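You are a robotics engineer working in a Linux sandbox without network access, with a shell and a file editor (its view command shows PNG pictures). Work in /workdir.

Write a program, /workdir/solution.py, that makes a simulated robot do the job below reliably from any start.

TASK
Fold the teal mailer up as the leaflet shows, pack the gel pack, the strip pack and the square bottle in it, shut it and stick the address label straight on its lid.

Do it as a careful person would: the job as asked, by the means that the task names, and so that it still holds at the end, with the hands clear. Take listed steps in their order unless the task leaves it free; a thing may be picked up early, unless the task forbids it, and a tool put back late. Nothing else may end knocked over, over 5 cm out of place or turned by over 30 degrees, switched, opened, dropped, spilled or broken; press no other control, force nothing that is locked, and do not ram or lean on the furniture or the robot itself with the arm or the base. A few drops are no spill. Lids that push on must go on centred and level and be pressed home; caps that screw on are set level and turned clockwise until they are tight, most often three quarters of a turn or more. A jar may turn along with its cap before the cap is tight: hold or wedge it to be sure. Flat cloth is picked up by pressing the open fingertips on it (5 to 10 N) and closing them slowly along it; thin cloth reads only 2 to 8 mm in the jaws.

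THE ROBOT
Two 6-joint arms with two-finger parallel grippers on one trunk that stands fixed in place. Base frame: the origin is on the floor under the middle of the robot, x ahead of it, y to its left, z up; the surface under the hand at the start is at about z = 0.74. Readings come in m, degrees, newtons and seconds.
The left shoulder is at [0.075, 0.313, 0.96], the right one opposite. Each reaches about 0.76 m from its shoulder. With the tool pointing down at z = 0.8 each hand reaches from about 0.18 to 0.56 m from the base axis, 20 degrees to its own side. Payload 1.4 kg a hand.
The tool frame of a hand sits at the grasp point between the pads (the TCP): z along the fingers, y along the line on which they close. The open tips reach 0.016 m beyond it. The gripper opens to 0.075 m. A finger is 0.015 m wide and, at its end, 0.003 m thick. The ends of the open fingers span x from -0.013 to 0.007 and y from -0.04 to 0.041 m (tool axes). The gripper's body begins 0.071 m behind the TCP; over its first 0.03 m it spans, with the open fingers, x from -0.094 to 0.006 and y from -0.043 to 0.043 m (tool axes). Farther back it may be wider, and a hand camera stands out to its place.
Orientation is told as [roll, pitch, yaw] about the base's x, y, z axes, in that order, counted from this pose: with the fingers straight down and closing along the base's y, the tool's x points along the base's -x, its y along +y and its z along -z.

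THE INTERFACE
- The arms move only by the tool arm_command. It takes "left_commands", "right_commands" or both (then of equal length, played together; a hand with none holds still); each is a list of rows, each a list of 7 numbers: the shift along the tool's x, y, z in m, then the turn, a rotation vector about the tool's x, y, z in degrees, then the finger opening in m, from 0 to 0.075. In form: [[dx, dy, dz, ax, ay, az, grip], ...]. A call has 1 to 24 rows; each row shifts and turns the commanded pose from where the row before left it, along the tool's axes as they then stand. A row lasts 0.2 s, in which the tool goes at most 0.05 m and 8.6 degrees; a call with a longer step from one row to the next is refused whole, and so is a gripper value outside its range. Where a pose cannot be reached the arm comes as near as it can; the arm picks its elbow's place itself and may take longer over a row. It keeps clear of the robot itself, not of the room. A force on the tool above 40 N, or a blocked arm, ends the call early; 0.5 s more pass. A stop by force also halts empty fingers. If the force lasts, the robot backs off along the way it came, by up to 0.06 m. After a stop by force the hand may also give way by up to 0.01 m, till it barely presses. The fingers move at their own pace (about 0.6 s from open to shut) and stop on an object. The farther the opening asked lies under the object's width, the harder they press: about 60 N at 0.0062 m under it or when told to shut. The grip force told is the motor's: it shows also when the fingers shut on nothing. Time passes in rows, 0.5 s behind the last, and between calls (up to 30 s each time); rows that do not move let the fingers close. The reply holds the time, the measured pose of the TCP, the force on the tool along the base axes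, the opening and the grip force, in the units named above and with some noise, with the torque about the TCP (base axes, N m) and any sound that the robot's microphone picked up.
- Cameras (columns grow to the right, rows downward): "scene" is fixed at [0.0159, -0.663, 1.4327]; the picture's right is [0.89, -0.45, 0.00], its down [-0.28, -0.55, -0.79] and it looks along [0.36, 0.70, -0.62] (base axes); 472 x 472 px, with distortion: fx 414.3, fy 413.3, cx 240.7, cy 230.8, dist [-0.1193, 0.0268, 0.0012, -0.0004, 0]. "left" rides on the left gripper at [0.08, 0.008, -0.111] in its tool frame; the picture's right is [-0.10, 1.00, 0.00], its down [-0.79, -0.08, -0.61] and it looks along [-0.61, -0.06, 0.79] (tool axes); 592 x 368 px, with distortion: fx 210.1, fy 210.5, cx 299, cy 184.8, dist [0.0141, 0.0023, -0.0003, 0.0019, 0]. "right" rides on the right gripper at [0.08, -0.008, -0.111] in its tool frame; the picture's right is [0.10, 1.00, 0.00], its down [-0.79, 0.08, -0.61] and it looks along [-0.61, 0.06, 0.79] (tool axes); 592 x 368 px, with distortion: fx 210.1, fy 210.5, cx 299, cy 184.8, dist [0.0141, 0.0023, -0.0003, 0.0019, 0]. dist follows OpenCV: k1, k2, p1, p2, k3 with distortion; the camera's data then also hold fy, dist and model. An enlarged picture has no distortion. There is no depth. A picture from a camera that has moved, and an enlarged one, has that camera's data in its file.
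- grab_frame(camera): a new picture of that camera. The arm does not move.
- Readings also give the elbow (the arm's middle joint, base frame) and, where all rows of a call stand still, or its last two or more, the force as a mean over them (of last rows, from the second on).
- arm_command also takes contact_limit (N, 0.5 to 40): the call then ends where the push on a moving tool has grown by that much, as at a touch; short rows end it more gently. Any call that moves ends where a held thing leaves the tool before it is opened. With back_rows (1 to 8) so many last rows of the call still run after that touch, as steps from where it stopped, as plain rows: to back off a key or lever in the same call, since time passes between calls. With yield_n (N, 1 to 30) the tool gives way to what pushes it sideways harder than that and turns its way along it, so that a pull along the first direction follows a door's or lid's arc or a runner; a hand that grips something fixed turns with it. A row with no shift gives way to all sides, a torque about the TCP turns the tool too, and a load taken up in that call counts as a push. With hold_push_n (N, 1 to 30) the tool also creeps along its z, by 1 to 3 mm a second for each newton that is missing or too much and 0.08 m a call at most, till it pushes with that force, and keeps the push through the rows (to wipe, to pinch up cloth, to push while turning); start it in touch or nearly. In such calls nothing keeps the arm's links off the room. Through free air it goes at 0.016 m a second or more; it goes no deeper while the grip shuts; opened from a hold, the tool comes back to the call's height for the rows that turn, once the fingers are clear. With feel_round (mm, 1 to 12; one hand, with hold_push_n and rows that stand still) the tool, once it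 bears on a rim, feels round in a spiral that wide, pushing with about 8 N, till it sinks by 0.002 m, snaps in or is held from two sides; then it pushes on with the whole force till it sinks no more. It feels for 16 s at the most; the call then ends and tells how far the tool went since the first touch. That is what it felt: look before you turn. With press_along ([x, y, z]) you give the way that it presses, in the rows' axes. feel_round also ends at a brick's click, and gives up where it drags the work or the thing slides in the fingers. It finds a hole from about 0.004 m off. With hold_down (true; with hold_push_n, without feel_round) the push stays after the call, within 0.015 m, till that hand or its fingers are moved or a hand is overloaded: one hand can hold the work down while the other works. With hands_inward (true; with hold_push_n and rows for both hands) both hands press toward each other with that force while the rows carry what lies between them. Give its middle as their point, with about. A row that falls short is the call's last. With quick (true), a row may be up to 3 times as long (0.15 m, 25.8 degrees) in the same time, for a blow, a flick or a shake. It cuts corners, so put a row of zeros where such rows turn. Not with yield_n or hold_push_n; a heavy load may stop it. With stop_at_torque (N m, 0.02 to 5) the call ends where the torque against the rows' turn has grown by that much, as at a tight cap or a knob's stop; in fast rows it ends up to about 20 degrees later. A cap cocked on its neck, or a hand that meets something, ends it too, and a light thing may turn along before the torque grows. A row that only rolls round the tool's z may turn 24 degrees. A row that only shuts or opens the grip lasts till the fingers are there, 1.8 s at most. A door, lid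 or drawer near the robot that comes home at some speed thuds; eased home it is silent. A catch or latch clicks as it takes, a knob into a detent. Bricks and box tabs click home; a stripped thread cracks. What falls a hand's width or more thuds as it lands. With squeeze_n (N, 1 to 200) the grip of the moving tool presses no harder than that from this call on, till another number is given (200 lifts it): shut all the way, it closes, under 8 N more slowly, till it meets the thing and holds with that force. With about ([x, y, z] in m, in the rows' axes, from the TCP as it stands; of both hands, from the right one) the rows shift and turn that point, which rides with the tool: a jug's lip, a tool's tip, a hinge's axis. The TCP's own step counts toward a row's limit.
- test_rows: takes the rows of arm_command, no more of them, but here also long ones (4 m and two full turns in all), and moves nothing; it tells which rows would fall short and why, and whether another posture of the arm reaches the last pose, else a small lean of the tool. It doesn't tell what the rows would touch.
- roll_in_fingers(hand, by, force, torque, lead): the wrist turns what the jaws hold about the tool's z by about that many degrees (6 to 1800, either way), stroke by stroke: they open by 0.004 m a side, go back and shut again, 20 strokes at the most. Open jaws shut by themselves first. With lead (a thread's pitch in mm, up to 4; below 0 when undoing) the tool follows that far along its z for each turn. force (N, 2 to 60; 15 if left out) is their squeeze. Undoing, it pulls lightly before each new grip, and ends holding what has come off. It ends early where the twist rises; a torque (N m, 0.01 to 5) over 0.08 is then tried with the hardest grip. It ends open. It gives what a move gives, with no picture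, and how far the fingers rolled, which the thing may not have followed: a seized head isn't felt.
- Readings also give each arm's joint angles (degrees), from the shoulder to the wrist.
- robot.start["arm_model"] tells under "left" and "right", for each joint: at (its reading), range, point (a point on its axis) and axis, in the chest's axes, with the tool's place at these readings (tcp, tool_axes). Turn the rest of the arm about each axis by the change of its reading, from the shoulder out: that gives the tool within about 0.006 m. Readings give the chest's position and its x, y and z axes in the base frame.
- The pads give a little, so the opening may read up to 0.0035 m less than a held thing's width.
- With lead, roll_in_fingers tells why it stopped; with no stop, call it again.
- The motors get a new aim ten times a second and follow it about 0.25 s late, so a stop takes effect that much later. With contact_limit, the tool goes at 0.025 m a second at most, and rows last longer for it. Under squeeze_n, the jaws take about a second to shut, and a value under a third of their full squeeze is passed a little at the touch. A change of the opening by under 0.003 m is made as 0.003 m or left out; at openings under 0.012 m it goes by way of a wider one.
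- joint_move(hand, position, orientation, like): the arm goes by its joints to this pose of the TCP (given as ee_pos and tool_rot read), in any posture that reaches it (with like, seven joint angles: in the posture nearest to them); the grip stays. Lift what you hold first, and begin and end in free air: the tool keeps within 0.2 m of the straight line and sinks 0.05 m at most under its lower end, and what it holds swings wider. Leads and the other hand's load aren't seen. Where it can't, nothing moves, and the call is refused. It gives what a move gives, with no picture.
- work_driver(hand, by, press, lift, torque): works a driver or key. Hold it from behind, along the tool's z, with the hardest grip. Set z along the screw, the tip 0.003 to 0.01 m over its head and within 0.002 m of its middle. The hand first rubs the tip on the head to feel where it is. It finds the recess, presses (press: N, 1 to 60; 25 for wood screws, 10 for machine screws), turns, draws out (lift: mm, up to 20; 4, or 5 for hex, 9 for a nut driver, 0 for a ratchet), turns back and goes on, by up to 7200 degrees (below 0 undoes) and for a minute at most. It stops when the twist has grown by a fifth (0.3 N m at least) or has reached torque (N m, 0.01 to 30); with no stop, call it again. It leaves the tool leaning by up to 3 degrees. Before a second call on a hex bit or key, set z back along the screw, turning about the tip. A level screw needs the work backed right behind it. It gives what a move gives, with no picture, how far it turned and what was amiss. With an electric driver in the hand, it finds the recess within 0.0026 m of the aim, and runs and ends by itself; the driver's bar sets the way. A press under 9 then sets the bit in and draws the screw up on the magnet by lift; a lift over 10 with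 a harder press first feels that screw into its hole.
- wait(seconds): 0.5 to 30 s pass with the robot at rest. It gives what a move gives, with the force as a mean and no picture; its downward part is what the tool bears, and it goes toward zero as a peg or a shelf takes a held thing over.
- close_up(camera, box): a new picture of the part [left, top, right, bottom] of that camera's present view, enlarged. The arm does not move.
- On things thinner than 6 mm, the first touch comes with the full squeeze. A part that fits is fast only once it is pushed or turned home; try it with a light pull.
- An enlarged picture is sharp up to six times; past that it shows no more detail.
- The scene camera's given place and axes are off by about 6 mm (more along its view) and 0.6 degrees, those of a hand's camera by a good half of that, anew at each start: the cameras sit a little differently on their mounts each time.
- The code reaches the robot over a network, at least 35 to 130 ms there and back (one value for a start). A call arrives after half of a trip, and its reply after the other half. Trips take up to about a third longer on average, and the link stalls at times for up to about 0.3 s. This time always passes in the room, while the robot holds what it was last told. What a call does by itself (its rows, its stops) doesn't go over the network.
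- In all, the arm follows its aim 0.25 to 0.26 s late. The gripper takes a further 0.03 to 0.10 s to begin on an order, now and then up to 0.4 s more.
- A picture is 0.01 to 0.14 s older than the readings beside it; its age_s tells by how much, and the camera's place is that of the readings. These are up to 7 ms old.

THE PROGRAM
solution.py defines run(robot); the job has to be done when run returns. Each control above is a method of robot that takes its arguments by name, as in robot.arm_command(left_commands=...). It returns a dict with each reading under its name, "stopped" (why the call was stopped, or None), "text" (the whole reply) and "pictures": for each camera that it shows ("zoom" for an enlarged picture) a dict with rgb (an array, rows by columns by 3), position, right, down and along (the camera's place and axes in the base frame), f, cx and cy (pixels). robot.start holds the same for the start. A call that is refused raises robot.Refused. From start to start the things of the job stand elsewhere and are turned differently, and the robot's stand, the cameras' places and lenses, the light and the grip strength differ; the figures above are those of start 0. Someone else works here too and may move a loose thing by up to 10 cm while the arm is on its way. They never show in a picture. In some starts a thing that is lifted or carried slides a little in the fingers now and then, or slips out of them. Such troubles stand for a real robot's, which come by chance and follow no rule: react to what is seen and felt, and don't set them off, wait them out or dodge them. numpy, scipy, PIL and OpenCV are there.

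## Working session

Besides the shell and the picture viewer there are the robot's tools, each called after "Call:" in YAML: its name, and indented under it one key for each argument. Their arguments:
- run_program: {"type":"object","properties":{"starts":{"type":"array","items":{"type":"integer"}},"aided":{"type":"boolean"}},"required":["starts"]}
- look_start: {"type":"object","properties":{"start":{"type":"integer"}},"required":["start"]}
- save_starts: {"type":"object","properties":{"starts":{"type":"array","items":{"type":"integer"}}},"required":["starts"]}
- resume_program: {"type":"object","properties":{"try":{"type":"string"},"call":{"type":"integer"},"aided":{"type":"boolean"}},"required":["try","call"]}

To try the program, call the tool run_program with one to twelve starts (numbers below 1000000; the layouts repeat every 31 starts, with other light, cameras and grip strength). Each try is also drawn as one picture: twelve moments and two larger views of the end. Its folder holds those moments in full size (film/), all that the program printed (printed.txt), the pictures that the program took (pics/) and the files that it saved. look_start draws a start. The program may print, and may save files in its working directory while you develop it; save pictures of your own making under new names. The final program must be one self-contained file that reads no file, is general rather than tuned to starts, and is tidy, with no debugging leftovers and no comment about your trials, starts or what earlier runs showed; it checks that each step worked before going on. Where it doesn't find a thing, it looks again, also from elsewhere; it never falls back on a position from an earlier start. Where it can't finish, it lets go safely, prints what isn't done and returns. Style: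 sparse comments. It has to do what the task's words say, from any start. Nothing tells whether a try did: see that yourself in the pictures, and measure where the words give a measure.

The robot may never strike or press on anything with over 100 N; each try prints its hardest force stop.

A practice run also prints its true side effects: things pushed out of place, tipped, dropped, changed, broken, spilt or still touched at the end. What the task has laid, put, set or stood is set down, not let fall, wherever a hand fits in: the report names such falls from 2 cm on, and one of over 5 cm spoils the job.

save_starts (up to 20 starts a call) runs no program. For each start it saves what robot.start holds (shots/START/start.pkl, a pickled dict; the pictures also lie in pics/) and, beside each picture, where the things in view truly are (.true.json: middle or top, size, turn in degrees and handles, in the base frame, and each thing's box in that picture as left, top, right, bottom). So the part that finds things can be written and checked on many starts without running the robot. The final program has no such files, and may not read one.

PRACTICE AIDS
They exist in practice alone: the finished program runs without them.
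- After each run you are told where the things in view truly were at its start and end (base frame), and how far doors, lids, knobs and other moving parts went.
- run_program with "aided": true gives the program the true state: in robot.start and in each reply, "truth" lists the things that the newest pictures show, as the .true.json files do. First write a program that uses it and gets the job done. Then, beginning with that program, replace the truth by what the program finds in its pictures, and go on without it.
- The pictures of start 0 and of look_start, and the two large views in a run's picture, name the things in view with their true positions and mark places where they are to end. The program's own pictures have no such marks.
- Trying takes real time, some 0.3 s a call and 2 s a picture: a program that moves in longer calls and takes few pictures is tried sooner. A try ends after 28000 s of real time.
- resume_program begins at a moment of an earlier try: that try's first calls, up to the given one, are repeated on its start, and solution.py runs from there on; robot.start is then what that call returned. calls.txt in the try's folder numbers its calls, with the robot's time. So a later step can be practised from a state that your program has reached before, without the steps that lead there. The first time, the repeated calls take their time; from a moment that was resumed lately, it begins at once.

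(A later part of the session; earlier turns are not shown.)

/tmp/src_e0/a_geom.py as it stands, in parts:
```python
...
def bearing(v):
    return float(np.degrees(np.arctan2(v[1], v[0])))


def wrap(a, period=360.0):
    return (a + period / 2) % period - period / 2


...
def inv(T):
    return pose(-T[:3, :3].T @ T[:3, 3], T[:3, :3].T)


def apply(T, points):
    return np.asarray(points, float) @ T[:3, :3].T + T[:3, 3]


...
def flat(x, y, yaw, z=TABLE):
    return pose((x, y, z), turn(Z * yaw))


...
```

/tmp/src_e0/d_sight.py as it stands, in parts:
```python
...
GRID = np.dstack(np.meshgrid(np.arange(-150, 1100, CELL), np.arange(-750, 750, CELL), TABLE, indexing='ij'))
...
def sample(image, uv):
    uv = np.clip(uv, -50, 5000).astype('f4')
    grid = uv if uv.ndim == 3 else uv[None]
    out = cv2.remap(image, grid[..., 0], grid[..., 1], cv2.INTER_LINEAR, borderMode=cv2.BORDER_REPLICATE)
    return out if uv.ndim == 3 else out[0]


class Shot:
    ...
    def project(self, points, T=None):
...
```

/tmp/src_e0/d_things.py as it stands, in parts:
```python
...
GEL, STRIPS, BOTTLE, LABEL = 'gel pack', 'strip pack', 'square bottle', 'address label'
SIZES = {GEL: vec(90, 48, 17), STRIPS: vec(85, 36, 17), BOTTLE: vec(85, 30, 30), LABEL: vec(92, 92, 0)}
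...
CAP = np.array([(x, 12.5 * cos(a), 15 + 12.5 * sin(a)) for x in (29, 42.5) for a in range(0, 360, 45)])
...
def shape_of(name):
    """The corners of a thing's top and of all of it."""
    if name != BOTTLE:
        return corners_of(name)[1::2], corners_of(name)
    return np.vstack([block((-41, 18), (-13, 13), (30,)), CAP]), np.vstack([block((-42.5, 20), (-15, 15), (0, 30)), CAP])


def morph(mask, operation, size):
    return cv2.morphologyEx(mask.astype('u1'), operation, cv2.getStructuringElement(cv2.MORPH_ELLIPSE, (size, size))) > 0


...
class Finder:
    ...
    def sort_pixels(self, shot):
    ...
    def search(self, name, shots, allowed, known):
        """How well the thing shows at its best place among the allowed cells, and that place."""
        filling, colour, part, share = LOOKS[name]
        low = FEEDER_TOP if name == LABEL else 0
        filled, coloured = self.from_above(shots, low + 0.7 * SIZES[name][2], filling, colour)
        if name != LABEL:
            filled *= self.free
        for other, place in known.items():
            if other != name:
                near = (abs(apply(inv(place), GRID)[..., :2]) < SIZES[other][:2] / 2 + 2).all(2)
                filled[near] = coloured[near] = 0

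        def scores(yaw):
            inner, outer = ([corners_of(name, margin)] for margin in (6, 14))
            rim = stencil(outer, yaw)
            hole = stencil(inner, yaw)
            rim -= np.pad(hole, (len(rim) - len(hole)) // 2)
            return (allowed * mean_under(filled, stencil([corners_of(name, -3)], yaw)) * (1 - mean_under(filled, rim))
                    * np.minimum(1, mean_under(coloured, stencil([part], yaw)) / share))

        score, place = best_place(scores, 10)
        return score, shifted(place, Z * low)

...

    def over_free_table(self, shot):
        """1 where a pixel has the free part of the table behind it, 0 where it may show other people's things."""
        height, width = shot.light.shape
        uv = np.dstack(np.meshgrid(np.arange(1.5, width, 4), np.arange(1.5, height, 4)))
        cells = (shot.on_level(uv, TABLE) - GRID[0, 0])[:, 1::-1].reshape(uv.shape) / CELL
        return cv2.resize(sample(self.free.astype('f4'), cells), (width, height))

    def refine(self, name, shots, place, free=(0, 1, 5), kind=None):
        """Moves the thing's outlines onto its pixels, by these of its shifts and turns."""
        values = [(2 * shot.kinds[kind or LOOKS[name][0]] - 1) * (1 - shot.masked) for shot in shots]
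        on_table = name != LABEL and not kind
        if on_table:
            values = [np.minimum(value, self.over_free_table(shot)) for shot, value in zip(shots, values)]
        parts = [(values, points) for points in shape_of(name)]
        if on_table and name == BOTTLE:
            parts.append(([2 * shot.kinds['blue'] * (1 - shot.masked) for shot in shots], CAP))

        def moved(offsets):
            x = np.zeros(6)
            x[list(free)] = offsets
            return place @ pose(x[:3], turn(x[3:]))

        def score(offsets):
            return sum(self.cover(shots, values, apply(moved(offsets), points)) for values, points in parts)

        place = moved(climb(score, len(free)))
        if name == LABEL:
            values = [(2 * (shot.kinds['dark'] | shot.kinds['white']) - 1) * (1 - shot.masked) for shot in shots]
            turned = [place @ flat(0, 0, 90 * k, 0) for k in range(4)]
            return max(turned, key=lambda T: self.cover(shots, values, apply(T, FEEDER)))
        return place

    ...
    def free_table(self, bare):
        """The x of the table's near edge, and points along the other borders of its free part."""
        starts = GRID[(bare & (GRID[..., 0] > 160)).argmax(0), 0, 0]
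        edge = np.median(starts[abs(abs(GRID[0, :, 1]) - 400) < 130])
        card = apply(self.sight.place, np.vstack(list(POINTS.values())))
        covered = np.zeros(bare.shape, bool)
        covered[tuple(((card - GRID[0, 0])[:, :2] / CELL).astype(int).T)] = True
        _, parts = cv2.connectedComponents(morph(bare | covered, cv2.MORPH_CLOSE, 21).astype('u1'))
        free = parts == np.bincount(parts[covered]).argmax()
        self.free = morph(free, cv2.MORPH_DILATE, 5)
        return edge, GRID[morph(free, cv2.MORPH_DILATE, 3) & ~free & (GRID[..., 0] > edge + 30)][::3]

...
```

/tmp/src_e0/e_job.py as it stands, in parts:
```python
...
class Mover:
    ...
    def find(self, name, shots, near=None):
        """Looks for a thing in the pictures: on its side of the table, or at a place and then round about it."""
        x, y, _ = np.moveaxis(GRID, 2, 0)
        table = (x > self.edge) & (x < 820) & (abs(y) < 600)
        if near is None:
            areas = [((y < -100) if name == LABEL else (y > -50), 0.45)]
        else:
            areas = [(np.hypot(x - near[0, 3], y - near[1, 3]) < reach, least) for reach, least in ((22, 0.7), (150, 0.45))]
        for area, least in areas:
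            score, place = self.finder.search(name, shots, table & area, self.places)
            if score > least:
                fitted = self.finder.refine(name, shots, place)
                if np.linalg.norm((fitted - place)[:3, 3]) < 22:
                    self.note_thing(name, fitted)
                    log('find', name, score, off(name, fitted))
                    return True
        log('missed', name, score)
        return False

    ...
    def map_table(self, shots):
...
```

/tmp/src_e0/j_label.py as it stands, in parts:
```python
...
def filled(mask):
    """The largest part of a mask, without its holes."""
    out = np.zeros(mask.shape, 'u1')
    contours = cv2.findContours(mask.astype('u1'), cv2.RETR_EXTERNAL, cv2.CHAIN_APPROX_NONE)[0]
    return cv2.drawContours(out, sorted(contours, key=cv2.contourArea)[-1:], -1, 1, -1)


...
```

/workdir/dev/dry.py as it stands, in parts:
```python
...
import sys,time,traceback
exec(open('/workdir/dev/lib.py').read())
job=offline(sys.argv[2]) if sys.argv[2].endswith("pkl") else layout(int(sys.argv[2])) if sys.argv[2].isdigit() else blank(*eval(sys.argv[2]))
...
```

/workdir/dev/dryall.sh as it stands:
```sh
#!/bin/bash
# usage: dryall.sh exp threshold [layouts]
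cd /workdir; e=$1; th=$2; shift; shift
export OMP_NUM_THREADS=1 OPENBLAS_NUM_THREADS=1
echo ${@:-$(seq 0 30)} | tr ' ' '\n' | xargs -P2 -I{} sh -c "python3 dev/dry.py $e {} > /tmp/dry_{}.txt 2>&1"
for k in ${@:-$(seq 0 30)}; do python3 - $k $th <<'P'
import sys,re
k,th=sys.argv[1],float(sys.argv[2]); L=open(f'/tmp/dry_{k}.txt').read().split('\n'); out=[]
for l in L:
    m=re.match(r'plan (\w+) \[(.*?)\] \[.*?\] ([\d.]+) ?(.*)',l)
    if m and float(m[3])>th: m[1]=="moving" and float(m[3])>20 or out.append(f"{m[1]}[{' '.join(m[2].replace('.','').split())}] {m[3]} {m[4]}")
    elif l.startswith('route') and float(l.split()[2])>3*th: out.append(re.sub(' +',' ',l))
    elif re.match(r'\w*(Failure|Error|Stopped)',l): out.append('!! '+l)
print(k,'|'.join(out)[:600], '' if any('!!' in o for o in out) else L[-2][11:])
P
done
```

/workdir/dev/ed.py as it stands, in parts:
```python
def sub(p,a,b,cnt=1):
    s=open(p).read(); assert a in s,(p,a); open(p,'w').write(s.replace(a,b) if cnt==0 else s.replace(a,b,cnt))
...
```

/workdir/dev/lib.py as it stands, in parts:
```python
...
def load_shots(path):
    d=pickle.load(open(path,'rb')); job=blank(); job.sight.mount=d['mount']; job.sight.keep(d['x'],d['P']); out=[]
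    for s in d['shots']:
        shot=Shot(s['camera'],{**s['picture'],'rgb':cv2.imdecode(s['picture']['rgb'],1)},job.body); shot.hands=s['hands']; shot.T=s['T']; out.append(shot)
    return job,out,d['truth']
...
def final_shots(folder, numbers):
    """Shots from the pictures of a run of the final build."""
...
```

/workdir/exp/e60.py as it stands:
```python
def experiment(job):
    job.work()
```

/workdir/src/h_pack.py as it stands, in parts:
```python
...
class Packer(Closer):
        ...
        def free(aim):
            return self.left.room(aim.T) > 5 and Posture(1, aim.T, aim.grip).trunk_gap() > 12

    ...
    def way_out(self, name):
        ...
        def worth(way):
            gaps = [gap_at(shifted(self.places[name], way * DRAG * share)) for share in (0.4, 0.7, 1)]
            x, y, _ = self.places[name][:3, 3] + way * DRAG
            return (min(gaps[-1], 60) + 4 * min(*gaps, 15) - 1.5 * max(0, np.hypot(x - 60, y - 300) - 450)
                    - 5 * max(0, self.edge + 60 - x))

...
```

View /workdir/pics/m.png

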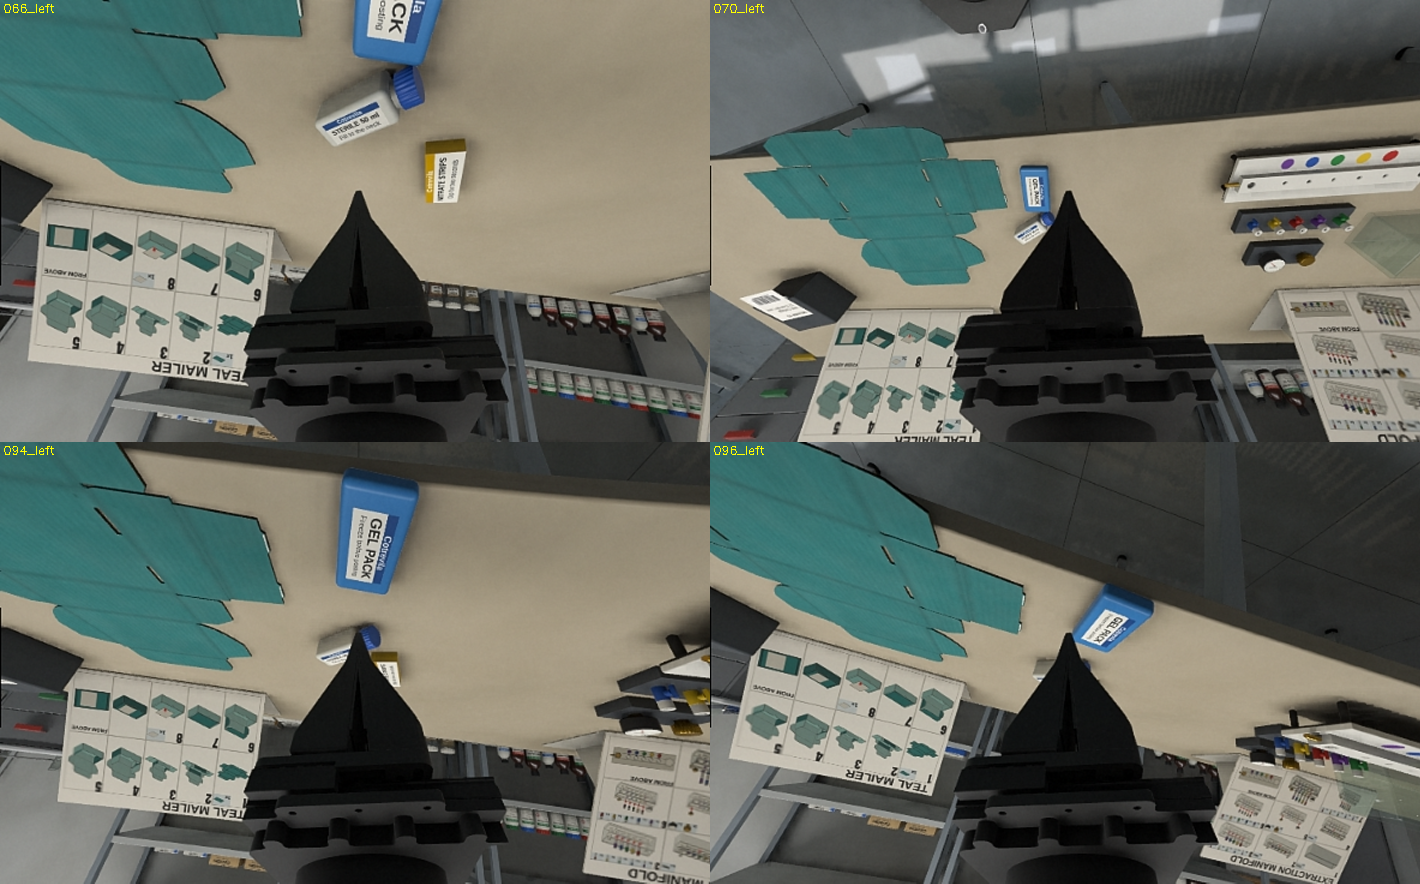

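```bash
cd /workdir && cat > /tmp/t5.py <<'EOF'
exec(open('/workdir/dev/lib.py').read())
log=lambda *a:None
for f in sorted(glob.glob('/workdir/runs/155_*/shots_*_survey.pkl')):
    job,shots,truth=load_shots(f)
    for s in shots: job.finder.sort_pixels(s)
    job.map_table(shots)
    print(f.split('/')[3],' '.join(f"{job.places[n][:2,3]-np.array(truth[n]['centre'][:2])*1000}{wrap(bearing(job.places[n][:,0])-truth[n]['yaw'],180):.0f}" for n in SIZES))
    if '1037' in f:
        _,more=final_shots('/workdir/runs/156_start1037',(66,94,96))
        for s,n,near,gel in zip(more,(BOTTLE,GEL,GEL),((516,211,133),(390,252,-8),(390,250,-5)),((453,218,-11),None,None)):
            job.finder.sort_pixels(s)
            job.places={GEL:flat(*gel)} if gel else {}
            print('   ',n,job.find(n,[s],flat(*near)),job.places.get(n,np.eye(4))[:2,3])
EOF
python3 /tmp/t5.py > /tmp/before.txt; cat > /tmp/ed4.py <<'EOF'
exec(open('/workdir/dev/ed.py').read())
P='/workdir/src/d_things.py'
sub(P,'''    def over_free_table(self, shot):
        """1 where a pixel has the free part of the table behind it, 0 where it may show other people's things."""
''','''    def over_free_table(self, shot, known):
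        """1 where a pixel has the free part of the table behind it, 0 where it may show known or other people's things."""
''')
sub(P,'''        return cv2.resize(sample(self.free.astype('f4'), cells), (width, height))

    def refine(self, name, shots, place, free=(0, 1, 5), kind=None):''','''        free = cv2.resize(sample(self.free.astype('f4'), cells), (width, height))
        for points in (apply(place, shape_of(name)[1]) for name, place in known.items()):
            if apply(inv(shot.T), points)[:, 2].min() > 20:
                cv2.fillConvexPoly(free, cv2.convexHull(np.clip(shot.project(points), -2000, 2000).astype('i4')), 0)
        return free

    def refine(self, name, shots, place, free=(0, 1, 5), kind=None, known=()):''')
sub(P,'''        on_table = name != LABEL and not kind
        if on_table:
            values = [np.minimum(value, self.over_free_table(shot)) for shot, value in zip(shots, values)]
        parts = [(values, points) for points in shape_of(name)]
        if on_table and name == BOTTLE:
            parts.append(([2 * shot.kinds['blue'] * (1 - shot.masked) for shot in shots], CAP))
''','''        parts = [(values, points) for points in shape_of(name)]
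        if name != LABEL and not kind:
            clear = [self.over_free_table(shot, known) for shot in shots]
            parts = [(list(map(np.minimum, values, clear)), points) for points in shape_of(name)]
            if name == BOTTLE:
                parts.append(([2 * shot.kinds['blue'] * (1 - shot.masked) * c for shot, c in zip(shots, clear)], CAP))
''')
sub(P,'''        for other, place in known.items():
            if other != name:
                near = (abs(apply(inv(place), GRID)[..., :2]) < SIZES[other][:2] / 2 + 2).all(2)
                filled[near] = coloured[near] = 0
''','''        for other, place in known.items():
            near = (abs(apply(inv(place), GRID)[..., :2]) < SIZES[other][:2] / 2 + 2).all(2)
            filled[near] = coloured[near] = 0
''')
sub(P,'''        self.free = morph(free, cv2.MORPH_DILATE, 5)
''','''        self.free = morph(free, cv2.MORPH_DILATE, 5) & (GRID[..., 0] > edge + 8)
''')
sub(P,"kind=None, known=()):","kind=None, known=None):")
P='/workdir/src/e_job.py'
sub(P,'''        table = (x > self.edge) & (x < 820) & (abs(y) < 600)
''','''        table = (x > self.edge) & (x < 820) & (abs(y) < 600)
        known = {other: place for other, place in self.places.items() if other != name}
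''')
sub(P,"table & area, self.places)","table & area, known)")
sub(P,"self.finder.refine(name, shots, place)","self.finder.refine(name, shots, place, known=known)")
sub('/workdir/src/h_pack.py',"self.edge + 60 - x","self.edge + 75 - x")
EOF
python3 /tmp/ed4.py; grep -n "finder.search\|finder.refine\|over_free_table\|finder.free\|self.free" src/*.py; python3 /tmp/t5.py > /tmp/after.txt; cat /tmp/before.txt; diff /tmp/before.txt /tmp/after.txt | grep '^>'
```

```text
src/d_things.py:49:        self.sight, self.tints, self.free = sight, {}, np.ones(GRID.shape[:2], bool)
src/d_things.py:86:            filled *= self.free
src/d_things.py:111:    def over_free_table(self, shot, known):
src/d_things.py:116:        free = cv2.resize(sample(self.free.astype('f4'), cells), (width, height))
src/d_things.py:127:            clear = [self.over_free_table(shot, known) for shot in shots]
src/d_things.py:159:        self.free = morph(free, cv2.MORPH_DILATE, 5) & (GRID[..., 0] > edge + 8)
src/d_things.py:166:        self.free &= ~covered
src/e_job.py:191:            score, place = self.finder.search(name, shots, table & area, known)
src/e_job.py:193:                fitted = self.finder.refine(name, shots, place, known=known)
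src/e_job.py:236:        self.edge, border = self.finder.free_table(bare)
src/h_pack.py:193:                spots = self.free_spots(name, limit)
src/h_pack.py:246:        seen = self.finder.refine(name, [shot], expected, (0, 4), 'not card or blue' if name == STRIPS else 'not card')
src/h_pack.py:259:        return self.finder.search(name, [shot], inside, {})[0] > 0.45
155_start1004 [-2.4  9. ]-2 [-1.   8.7]-1 [-0.1  5.4]-2 [4.4 1.9]-0
155_start1007 [ 9.7 -5.2]-3 [10.5 -1.6]2 [11.4 -5.5]-4 [  6.7 -11.4]0
155_start1015 [-2.4  8.2]1 [-4. 15.]2 [-3.2  8.1]3 [8.2 7.3]1
155_start1022 [-4. 17.]1 [-8.5 11.3]2 [-5. 10.]0 [8.3 8.4]1
155_start1028 [-7.   3.7]-5 [-5.5 -0.9]-0 [-4.8 -2.7]1 [ -9.2 -10. ]-2
155_start1037 [-4.7  5.6]0 [-16.    5.3]0 [-7.  6.]1 [-9.6 -7. ]-1
    square bottle False [0. 0.]
    gel pack True [374. 251.]
    gel pack False [0. 0.]
155_start1041 [-10.4   3.1]2 [-11.8   1.4]-1 [-8.7  3.2]1 [-12.3  -5.2]-1
155_start1048 [-0.4  9.8]1 [-0.7 12.2]3 [-1.6  5.8]2 [5. 1.]4
>     square bottle True [521.3 206.1]
>     gel pack True [389.4 249.5]
>     gel pack True [384. 247.]Traceback (most recent call last):
  File "/tmp/t5.py", line 6, in <module>
    job.map_table(shots)
    ~~~~~~~~~~~~~^^^^^^^
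  File "<string>", line 1241, in map_table
  File "<string>", line 1203, in seek
  File "<string>", line 1163, in park
  File "<string>", line 1160, in travel
  File "<string>", line 1057, in go
  File "<string>", line 285, in move
AttributeError: type object 'R' has no attribute 'arm_command'
Traceback (most recent call last):
  File "/tmp/t5.py", line 6, in <module>
    job.map_table(shots)
    ~~~~~~~~~~~~~^^^^^^^
  File "<string>", line 1245, in map_table
  File "<string>", line 1207, in seek
  File "<string>", line 1166, in park
  File "<string>", line 1163, in travel
  File "<string>", line 1060, in go
  File "<string>", line 285, in move
AttributeError: type object 'R' has no attribute 'arm_command'
```

```bash
cd /workdir && bash dev/dryall.sh exp/e60.py 3 12 14 25 30; python3 dev/final.py; python3 -m py_compile solution.py && wc solution.py && grep -n "log(\|snap(\|keep_shots\|save(" solution.py | head; awk 'length>130' solution.py | head; cp solution.py /tmp/final_e.py; rm -rf /tmp/src_e; cp -r src /tmp/src_e
```

```text
12  832 cpu 41.7
14 moving[3 180 42] 5.44 1l.reach[-15.  85.  21.  37.  22.  27.]=1 2l.reach[-15.  85.  14.  45.  22.  27.]=-7 796 cpu 31.4
25  801 cpu 29.4
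30 moving[10 0 41] 5.8 1l.reach[ 19.  83.  23.  69. -41. -83.]=3 1l.casing:strip pack=7 2l.reach[ 19.  83.  14.  79. -41. -83.]=-8 4l.casing:strip pack=7 776 cpu 49.8
2803 lines; longest 130 ; over 130: 0
  2802  16798 138198 solution.py
599:        hues = np.log(colours / colours[:, 1:2])[colours[:, 1] < 1.4 * colours[:, 0]]
892:        r, g, b = cv2.split(np.log(rgb / self.tints.get(shot.camera, TABLE_COLOUR / gain)).astype('f4'))
```

Call:
run_program:
  starts: [1049,1050,1051,1052,1053,1054,1055,1056,1057,1058,1059,1060]

```text
start 1049: the program ran to its end; ended at 954 s after 572 calls; force stops 0; side effects: none; picture: runs/157_start1049/film.png
truly, at the start (base frame, m): teal mailer middle [0.443, -0.138, 0.741], turned -111.0 degrees; gel pack middle [0.52, 0.215, 0.748], turned -84.0 degrees; teal mailer inside top [0.447, -0.139, 0.743], turned -111.0 degrees; strip pack middle [0.389, 0.116, 0.748], turned 103.0 degrees; square bottle middle [0.392, 0.224, 0.755], turned 127.0 degrees; address label middle [0.438, -0.522, 0.815], turned -100.0 degrees; teal mailer right front ear middle [0.324, -0.219, 0.741], turned to -0.0 degrees (shut 90.0, open 0.0); manifold lid middle [0.393, 0.624, 0.765], turned -90.0 degrees; teal mailer front wall middle [0.366, -0.108, 0.741], turned to 0.0 degrees (shut 90.0, open 0.0); teal mailer right outer wall middle [0.397, -0.257, 0.741], turned to -0.0 degrees (shut 90.0, open 0.0); teal mailer right wall top middle [0.386, -0.287, 0.741], turned to 0.0 degrees (shut 90.0, open 0.0); teal mailer right inner wall middle [0.374, -0.317, 0.741], turned to 0.0 degrees (shut 90.0, open 0.0); teal mailer left front ear middle [0.409, 0.002, 0.741], turned to -0.0 degrees (shut 90.0, open 0.0);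 teal mailer right back ear middle [0.477, -0.278, 0.741], turned to 0.0 degrees (shut 90.0, open 0.0); teal mailer back wall middle [0.521, -0.168, 0.741], turned to -0.0 degrees (shut 90.0, open 0.0); stopcock holder middle [0.5, 0.64, 0.748], turned -90.0 degrees
truly, at the end (base frame, m): teal mailer middle [0.383, -0.005, 0.741], turned -91.0 degrees; gel pack middle [0.379, 0.017, 0.751], turned -91.0 degrees; strip pack middle [0.379, 0.018, 0.768], turned 90.0 degrees; square bottle middle [0.391, -0.054, 0.758], turned 177.0 degrees; address label middle [0.384, -0.025, 0.799], turned -91.0 degrees; teal mailer right wall top middle [0.382, -0.1, 0.799], turned to 91.3 degrees (shut 90.0, open 0.0); teal mailer left wall top middle [0.385, 0.09, 0.8], turned to 88.7 degrees (shut 90.0, open 0.0); teal mailer right front ear middle [0.351, -0.1, 0.769], turned to 89.5 degrees (shut 90.0, open 0.0); teal mailer left front ear middle [0.354, 0.091, 0.769], turned to 89.5 degrees (shut 90.0, open 0.0); teal mailer right outer wall middle [0.382, -0.104, 0.771], turned to 89.5 degrees (shut 90.0, open 0.0); teal mailer left outer wall middle [0.385, 0.093, 0.771], turned to 89.5 degrees (shut 90.0, open 0.0); teal mailer right inner wall middle [0.382, -0.096, 0.771], turned to 88.0 degrees (shut 90.0, open 0.0); teal mailer left inner wall middle [0.385, 0.086, 0.771], turned to 90.6 degrees (shut 90.0, open 0.0); teal mailer left lid wing middle [0.385, 0.077, 0.777], turned to 103.3 degrees (shut 90.0, open 0.0); teal mailer lid middle [0.384, -0.005, 0.797], turned to 91.3 degrees (shut 90.0, open 0.0); label feeder middle [0.474, -0.529, 0.777], turned -100.0 degrees
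truly, parts that move: teal mailer right front ear turns from 90 (shut) to 0 (open) degrees: -0 at the start, -55.3 to 139.4 on the way, 89.5 at the end; teal mailer front wall turns from 90 (shut) to 0 (open) degrees: 0 at the start, 0 to 155.4 on the way, 89.2 at the end; teal mailer right outer wall turns from 90 (shut) to 0 (open) degrees: -0 at the start, -0 to 90.5 on the way, 89.5 at the end; teal mailer right wall top turns from 90 (shut) to 0 (open) degrees: 0 at the start, 0 to 99.3 on the way, 91.3 at the end; teal mailer right inner wall turns from 90 (shut) to 0 (open) degrees: 0 at the start, 0 to 107.1 on the way, 88 at the end; teal mailer left front ear turns from 90 (shut) to 0 (open) degrees: -0 at the start, -55.3 to 161.1 on the way, 89.5 at the end; teal mailer right back ear turns from 90 (shut) to 0 (open) degrees: 0 at the start, -0.1 to 149 on the way, 89.5 at the end; teal mailer back wall turns from 90 (shut) to 0 (open) degrees: -0 at the start, -0.9 to 134.1 on the way, 91.2 at the end
The mailer is folded, packed, shut and labelled.

start 1050: the program ran to its end; ended at 958 s after 568 calls; force stops 0; side effects: none; picture: runs/157_start1050/film.png
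truly, at the start (base frame, m): teal mailer middle [0.49, 0.03, 0.742], turned -129.0 degrees; gel pack middle [0.546, 0.275, 0.748], turned -35.0 degrees; teal mailer inside top [0.493, 0.027, 0.743], turned -129.0 degrees; strip pack middle [0.564, 0.396, 0.748], turned 82.0 degrees; square bottle middle [0.41, 0.248, 0.755], turned -108.0 degrees; address label middle [0.571, -0.319, 0.815], turned -81.0 degrees; teal mailer right inner wall middle [0.37, -0.12, 0.742], turned to -0.0 degrees (shut 90.0, open 0.0); teal mailer right wall top middle [0.39, -0.095, 0.742], turned to -0.0 degrees (shut 90.0, open 0.0); teal mailer right front ear middle [0.352, -0.012, 0.742], turned to -0.0 degrees (shut 90.0, open 0.0); teal mailer right outer wall middle [0.41, -0.07, 0.742], turned to -0.0 degrees (shut 90.0, open 0.0); teal mailer right back ear middle [0.479, -0.114, 0.742], turned to -0.0 degrees (shut 90.0, open 0.0); teal mailer front wall middle [0.425, 0.081, 0.742], turned to -0.0 degrees (shut 90.0, open 0.0); teal mailer back wall middle [0.555, -0.022, 0.742], turned to -0.0 degrees (shut 90.0, open 0.0); teal mailer right lid wing middle [0.551, -0.158, 0.742], turned to -0.0 degrees (shut 90.0, open 0.0); teal mailer lid middle [0.618, -0.073, 0.742], turned to -0.0 degrees (shut 90.0, open 0.0); manifold lid middle [0.393, 0.774, 0.765], turned -90.0 degrees
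truly, at the end (base frame, m): teal mailer middle [0.388, -0.006, 0.741], turned -89.0 degrees; gel pack middle [0.384, 0.017, 0.751], turned -90.0 degrees; strip pack middle [0.384, 0.019, 0.768], turned 90.0 degrees; square bottle middle [0.395, -0.053, 0.758], turned 178.0 degrees; address label middle [0.389, -0.028, 0.799], turned -88.0 degrees; teal mailer right wall top middle [0.39, -0.101, 0.8], turned to 89.8 degrees (shut 90.0, open 0.0); teal mailer left wall top middle [0.387, 0.09, 0.8], turned to 89.2 degrees (shut 90.0, open 0.0); teal mailer right front ear middle [0.359, -0.101, 0.769], turned to 89.5 degrees (shut 90.0, open 0.0); teal mailer left front ear middle [0.356, 0.089, 0.769], turned to 89.5 degrees (shut 90.0, open 0.0); teal mailer right outer wall middle [0.39, -0.104, 0.771], turned to 89.5 degrees (shut 90.0, open 0.0); teal mailer left outer wall middle [0.386, 0.093, 0.771], turned to 89.5 degrees (shut 90.0, open 0.0); teal mailer right inner wall middle [0.39, -0.097, 0.771], turned to 89.5 degrees (shut 90.0, open 0.0); teal mailer left inner wall middle [0.387, 0.086, 0.771], turned to 90.1 degrees (shut 90.0, open 0.0); teal mailer left lid wing middle [0.388, 0.077, 0.777], turned to 103.3 degrees (shut 90.0, open 0.0); teal mailer lid middle [0.389, -0.006, 0.797], turned to 91.4 degrees (shut 90.0, open 0.0); teal mailer front wall middle [0.334, -0.007, 0.77], turned to 89.3 degrees (shut 90.0, open 0.0)
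truly, parts that move: teal mailer right inner wall turns from 90 (shut) to 0 (open) degrees: -0 at the start, -0 to 107.8 on the way, 89.5 at the end; teal mailer right wall top turns from 90 (shut) to 0 (open) degrees: -0 at the start, -0 to 97.3 on the way, 89.8 at the end; teal mailer right front ear turns from 90 (shut) to 0 (open) degrees: -0 at the start, -58.6 to 139.9 on the way, 89.5 at the end; teal mailer right outer wall turns from 90 (shut) to 0 (open) degrees: -0 at the start, -0 to 90.4 on the way, 89.5 at the end; teal mailer right back ear turns from 90 (shut) to 0 (open) degrees: -0 at the start, -0 to 147.6 on the way, 89.5 at the end; teal mailer front wall turns from 90 (shut) to 0 (open) degrees: -0 at the start, -0 to 156.4 on the way, 89.3 at the end; teal mailer back wall turns from 90 (shut) to 0 (open) degrees: -0 at the start, -0.4 to 133.3 on the way, 91.1 at the end; teal mailer right lid wing turns from 90 (shut) to 0 (open) degrees: -0 at the start, -0 to 172 on the way, 103.2 at the end
The mailer is folded, packed, shut and labelled.

start 1051: the program ran to its end; ended at 963 s after 577 calls; force stops 0; side effects: none; picture: runs/157_start1051/film.png
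truly, at the start (base frame, m): teal mailer middle [0.467, -0.074, 0.741], turned -111.0 degrees; gel pack middle [0.601, 0.28, 0.748], turned -142.0 degrees; teal mailer inside top [0.47, -0.075, 0.743], turned -111.0 degrees; strip pack middle [0.696, 0.176, 0.748], turned 2.0 degrees; square bottle middle [0.422, 0.23, 0.755], turned 117.0 degrees; address label middle [0.462, -0.451, 0.815], turned -75.0 degrees; manifold lid middle [0.443, 0.674, 0.765], turned -90.0 degrees; teal mailer right front ear middle [0.347, -0.154, 0.741], turned to -0.0 degrees (shut 90.0, open 0.0); teal mailer front wall middle [0.389, -0.044, 0.741], turned to 0.0 degrees (shut 90.0, open 0.0); teal mailer right outer wall middle [0.42, -0.192, 0.741], turned to -0.0 degrees (shut 90.0, open 0.0); teal mailer right wall top middle [0.409, -0.223, 0.741], turned to 0.0 degrees (shut 90.0, open 0.0); teal mailer right inner wall middle [0.397, -0.252, 0.741], turned to 0.0 degrees (shut 90.0, open 0.0); teal mailer right back ear middle [0.5, -0.214, 0.741], turned to 0.0 degrees (shut 90.0, open 0.0); stopcock holder middle [0.55, 0.69, 0.748], turned -90.0 degrees; teal mailer left front ear middle [0.433, 0.067, 0.741], turned to -0.0 degrees (shut 90.0, open 0.0); teal mailer back wall middle [0.544, -0.104, 0.741], turned to -0.0 degrees (shut 90.0, open 0.0)
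truly, at the end (base frame, m): teal mailer middle [0.419, -0.006, 0.741], turned -80.0 degrees; gel pack middle [0.41, 0.015, 0.751], turned -82.0 degrees; strip pack middle [0.411, 0.017, 0.768], turned -82.0 degrees; square bottle middle [0.437, -0.054, 0.758], turned -171.0 degrees; address label middle [0.423, -0.029, 0.799], turned -80.0 degrees; teal mailer left wall top middle [0.403, 0.088, 0.799], turned to 91.3 degrees (shut 90.0, open 0.0); teal mailer right wall top middle [0.436, -0.1, 0.8], turned to 87.6 degrees (shut 90.0, open 0.0); teal mailer right front ear middle [0.405, -0.105, 0.769], turned to 89.5 degrees (shut 90.0, open 0.0); teal mailer left front ear middle [0.373, 0.082, 0.769], turned to 89.5 degrees (shut 90.0, open 0.0); teal mailer left outer wall middle [0.403, 0.091, 0.771], turned to 89.5 degrees (shut 90.0, open 0.0); teal mailer left inner wall middle [0.404, 0.084, 0.771], turned to 88.0 degrees (shut 90.0, open 0.0); teal mailer right outer wall middle [0.436, -0.103, 0.771], turned to 89.5 degrees (shut 90.0, open 0.0); teal mailer left lid wing middle [0.406, 0.075, 0.777], turned to 103.3 degrees (shut 90.0, open 0.0); teal mailer right inner wall middle [0.435, -0.096, 0.771], turned to 91.7 degrees (shut 90.0, open 0.0); label feeder middle [0.498, -0.442, 0.777], turned -75.0 degrees; teal mailer front wall middle [0.366, -0.015, 0.77], turned to 89.2 degrees (shut 90.0, open 0.0)
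truly, parts that move: teal mailer right front ear turns from 90 (shut) to 0 (open) degrees: -0 at the start, -51.2 to 142.5 on the way, 89.5 at the end; teal mailer front wall turns from 90 (shut) to 0 (open) degrees: 0 at the start, 0 to 154.2 on the way, 89.2 at the end; teal mailer right outer wall turns from 90 (shut) to 0 (open) degrees: -0 at the start, -1.4 to 90.5 on the way, 89.5 at the end; teal mailer right wall top turns from 90 (shut) to 0 (open) degrees: 0 at the start, 0 to 99.2 on the way, 87.6 at the end; teal mailer right inner wall turns from 90 (shut) to 0 (open) degrees: 0 at the start, 0 to 106.3 on the way, 91.7 at the end; teal mailer right back ear turns from 90 (shut) to 0 (open) degrees: 0 at the start, -0.8 to 146.8 on the way, 89.5 at the end; teal mailer left front ear turns from 90 (shut) to 0 (open) degrees: -0 at the start, -51.2 to 132 on the way, 89.5 at the end; teal mailer back wall turns from 90 (shut) to 0 (open) degrees: -0 at the start, -0.6 to 134.9 on the way, 91.2 at the end
The mailer is folded, packed, shut and labelled.

start 1052: the program ran to its end; ended at 1048 s after 611 calls; force stops 0; side effects: none; picture: runs/157_start1052/film.png
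truly, at the start (base frame, m): teal mailer middle [0.464, -0.009, 0.741], turned -81.0 degrees; gel pack middle [0.536, 0.409, 0.748], turned 38.0 degrees; teal mailer inside top [0.468, -0.008, 0.743], turned -81.0 degrees; strip pack middle [0.643, 0.301, 0.748], turned -40.0 degrees; square bottle middle [0.437, 0.296, 0.755], turned 99.0 degrees; address label middle [0.565, -0.284, 0.815], turned -126.0 degrees; teal mailer front wall middle [0.383, -0.023, 0.741], turned to 0.0 degrees (shut 90.0, open 0.0); teal mailer right front ear middle [0.403, -0.139, 0.741], turned to -0.0 degrees (shut 90.0, open 0.0); teal mailer right outer wall middle [0.485, -0.135, 0.741], turned to -0.0 degrees (shut 90.0, open 0.0); teal mailer left front ear middle [0.364, 0.095, 0.741], turned to -0.0 degrees (shut 90.0, open 0.0); teal mailer right wall top middle [0.491, -0.167, 0.741], turned to 0.0 degrees (shut 90.0, open 0.0); teal mailer right inner wall middle [0.496, -0.198, 0.741], turned to 0.0 degrees (shut 90.0, open 0.0); teal mailer left outer wall middle [0.443, 0.117, 0.741], turned to -0.0 degrees (shut 90.0, open 0.0); teal mailer back wall middle [0.546, 0.005, 0.741], turned to -0.0 degrees (shut 90.0, open 0.0); teal mailer right back ear middle [0.564, -0.113, 0.741], turned to 0.0 degrees (shut 90.0, open 0.0); teal mailer left wall top middle [0.438, 0.149, 0.741], turned to 0.0 degrees (shut 90.0, open 0.0)
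truly, at the end (base frame, m): teal mailer middle [0.394, -0.011, 0.741], turned -98.0 degrees; gel pack middle [0.391, 0.012, 0.751], turned -95.0 degrees; strip pack middle [0.393, 0.011, 0.768], turned -95.0 degrees; square bottle middle [0.396, -0.062, 0.758], turned -4.0 degrees; address label middle [0.393, -0.032, 0.799], turned -98.0 degrees; teal mailer right wall top middle [0.382, -0.105, 0.8], turned to 81.3 degrees (shut 90.0, open 0.0); teal mailer left wall top middle [0.407, 0.083, 0.8], turned to 85.2 degrees (shut 90.0, open 0.0); teal mailer left front ear middle [0.376, 0.087, 0.769], turned to 89.5 degrees (shut 90.0, open 0.0); teal mailer right front ear middle [0.351, -0.101, 0.769], turned to 89.5 degrees (shut 90.0, open 0.0); teal mailer right outer wall middle [0.381, -0.109, 0.771], turned to 89.6 degrees (shut 90.0, open 0.0); teal mailer right inner wall middle [0.382, -0.102, 0.772], turned to 97.9 degrees (shut 90.0, open 0.0); teal mailer left outer wall middle [0.407, 0.087, 0.771], turned to 89.5 degrees (shut 90.0, open 0.0); teal mailer left inner wall middle [0.406, 0.08, 0.772], turned to 94.0 degrees (shut 90.0, open 0.0); teal mailer left lid wing middle [0.406, 0.07, 0.777], turned to 103.3 degrees (shut 90.0, open 0.0); teal mailer front wall middle [0.34, -0.004, 0.77], turned to 89.2 degrees (shut 90.0, open 0.0); teal mailer tuck flap middle [0.343, -0.004, 0.769], turned to 88.2 degrees (shut 90.0, open 0.0)
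truly, parts that move: teal mailer front wall turns from 90 (shut) to 0 (open) degrees: 0 at the start, 0 to 153.6 on the way, 89.2 at the end; teal mailer right front ear turns from 90 (shut) to 0 (open) degrees: -0 at the start, -49.1 to 143.8 on the way, 89.5 at the end; teal mailer right outer wall turns from 90 (shut) to 0 (open) degrees: -0 at the start, -2 to 90.5 on the way, 89.6 at the end; teal mailer left front ear turns from 90 (shut) to 0 (open) degrees: -0 at the start, -49.1 to 130.8 on the way, 89.5 at the end; teal mailer right wall top turns from 90 (shut) to 0 (open) degrees: 0 at the start, 0 to 98.2 on the way, 81.3 at the end; teal mailer right inner wall turns from 90 (shut) to 0 (open) degrees: 0 at the start, 0 to 108.4 on the way, 97.9 at the end; teal mailer left outer wall turns from 90 (shut) to 0 (open) degrees: -0 at the start, -0 to 90.4 on the way, 89.5 at the end; teal mailer back wall turns from 90 (shut) to 0 (open) degrees: -0 at the start, -0.7 to 134.6 on the way, 91.2 at the end
The mailer is folded, packed, shut and labelled.

start 1053: the program ran to its end; ended at 991 s after 556 calls; force stops 0; side effects: none; picture: runs/157_start1053/film.png
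truly, at the start (base frame, m): teal mailer middle [0.457, 0.144, 0.741], turned -93.0 degrees; gel pack middle [0.734, 0.261, 0.748], turned 111.0 degrees; teal mailer inside top [0.461, 0.144, 0.743], turned -93.0 degrees; strip pack middle [0.564, 0.393, 0.748], turned 165.0 degrees; square bottle middle [0.43, 0.452, 0.755], turned -5.0 degrees; address label middle [0.48, -0.3, 0.815], turned -75.0 degrees; teal mailer right front ear middle [0.369, 0.03, 0.741], turned to -0.0 degrees (shut 90.0, open 0.0); teal mailer right wall top middle [0.449, -0.016, 0.741], turned to 0.0 degrees (shut 90.0, open 0.0); teal mailer front wall middle [0.375, 0.148, 0.741], turned to -0.0 degrees (shut 90.0, open 0.0); teal mailer right outer wall middle [0.451, 0.017, 0.741], turned to -0.0 degrees (shut 90.0, open 0.0); teal mailer right inner wall middle [0.447, -0.047, 0.741], turned to 0.0 degrees (shut 90.0, open 0.0); teal mailer left front ear middle [0.382, 0.267, 0.741], turned to -0.0 degrees (shut 90.0, open 0.0); teal mailer left outer wall middle [0.464, 0.271, 0.741], turned to -0.0 degrees (shut 90.0, open 0.0); teal mailer left wall top middle [0.466, 0.304, 0.741], turned to 0.0 degrees (shut 90.0, open 0.0); teal mailer left inner wall middle [0.468, 0.335, 0.741], turned to 0.0 degrees (shut 90.0, open 0.0); teal mailer right back ear middle [0.533, 0.021, 0.741], turned to 0.0 degrees (shut 90.0, open 0.0)
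truly, at the end (base frame, m): teal mailer middle [0.393, -0.014, 0.741], turned -93.0 degrees; gel pack middle [0.39, 0.008, 0.751], turned 87.0 degrees; strip pack middle [0.391, 0.012, 0.768], turned 87.0 degrees; square bottle middle [0.4, -0.062, 0.758], turned -4.0 degrees; address label middle [0.392, -0.038, 0.799], turned -93.0 degrees; teal mailer right wall top middle [0.389, -0.109, 0.8], turned to 81.8 degrees (shut 90.0, open 0.0); teal mailer left wall top middle [0.397, 0.081, 0.8], turned to 86.7 degrees (shut 90.0, open 0.0); teal mailer right front ear middle [0.358, -0.108, 0.769], turned to 89.5 degrees (shut 90.0, open 0.0); teal mailer right outer wall middle [0.389, -0.113, 0.771], turned to 89.6 degrees (shut 90.0, open 0.0); teal mailer left front ear middle [0.367, 0.082, 0.769], turned to 89.5 degrees (shut 90.0, open 0.0); teal mailer right inner wall middle [0.389, -0.106, 0.772], turned to 97.4 degrees (shut 90.0, open 0.0); teal mailer left outer wall middle [0.398, 0.084, 0.771], turned to 89.5 degrees (shut 90.0, open 0.0); label feeder middle [0.516, -0.29, 0.777], turned -75.0 degrees; teal mailer left inner wall middle [0.397, 0.077, 0.771], turned to 92.6 degrees (shut 90.0, open 0.0); teal mailer left lid wing middle [0.398, 0.068, 0.777], turned to 103.3 degrees (shut 90.0, open 0.0); teal mailer lid middle [0.394, -0.014, 0.797], turned to 91.4 degrees (shut 90.0, open 0.0)
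truly, parts that move: teal mailer right front ear turns from 90 (shut) to 0 (open) degrees: -0 at the start, -48.8 to 142.5 on the way, 89.5 at the end; teal mailer right wall top turns from 90 (shut) to 0 (open) degrees: 0 at the start, 0 to 99.2 on the way, 81.8 at the end; teal mailer front wall turns from 90 (shut) to 0 (open) degrees: -0 at the start, -0 to 153.5 on the way, 89.3 at the end; teal mailer right outer wall turns from 90 (shut) to 0 (open) degrees: -0 at the start, -0.3 to 90.5 on the way, 89.6 at the end; teal mailer right inner wall turns from 90 (shut) to 0 (open) degrees: 0 at the start, 0 to 108.6 on the way, 97.4 at the end; teal mailer left front ear turns from 90 (shut) to 0 (open) degrees: -0 at the start, -48.8 to 130.7 on the way, 89.5 at the end; teal mailer left outer wall turns from 90 (shut) to 0 (open) degrees: -0 at the start, -0 to 90.5 on the way, 89.5 at the end; teal mailer left wall top turns from 90 (shut) to 0 (open) degrees: 0 at the start, 0 to 99.3 on the way, 86.7 at the end
The mailer is folded, packed, shut and labelled.

start 1054: the program ran to its end; ended at 993 s after 610 calls; force stops 0; side effects: none; picture: runs/157_start1054/film.png
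truly, at the start (base frame, m): teal mailer middle [0.364, 0.006, 0.741], turned -101.0 degrees; gel pack middle [0.546, 0.208, 0.748], turned 161.0 degrees; teal mailer inside top [0.367, 0.005, 0.743], turned -101.0 degrees; strip pack middle [0.404, 0.346, 0.748], turned -76.0 degrees; square bottle middle [0.312, 0.286, 0.755], turned 113.0 degrees; address label middle [0.407, -0.37, 0.815], turned -76.0 degrees; label feeder middle [0.443, -0.361, 0.777], turned -76.0 degrees; teal mailer left inner wall middle [0.4, 0.194, 0.741], turned to 0.0 degrees (shut 90.0, open 0.0); teal mailer left front ear middle [0.306, 0.138, 0.741], turned to -0.0 degrees (shut 90.0, open 0.0); teal mailer left wall top middle [0.394, 0.163, 0.741], turned to 0.0 degrees (shut 90.0, open 0.0); teal mailer left outer wall middle [0.388, 0.131, 0.741], turned to -0.0 degrees (shut 90.0, open 0.0); teal mailer right inner wall middle [0.327, -0.182, 0.741], turned to 0.0 degrees (shut 90.0, open 0.0); teal mailer left back ear middle [0.466, 0.107, 0.741], turned to 0.0 degrees (shut 90.0, open 0.0); teal mailer front wall middle [0.282, 0.022, 0.741], turned to 0.0 degrees (shut 90.0, open 0.0); teal mailer right wall top middle [0.333, -0.151, 0.741], turned to 0.0 degrees (shut 90.0, open 0.0); teal mailer right outer wall middle [0.339, -0.119, 0.741], turned to -0.0 degrees (shut 90.0, open 0.0)
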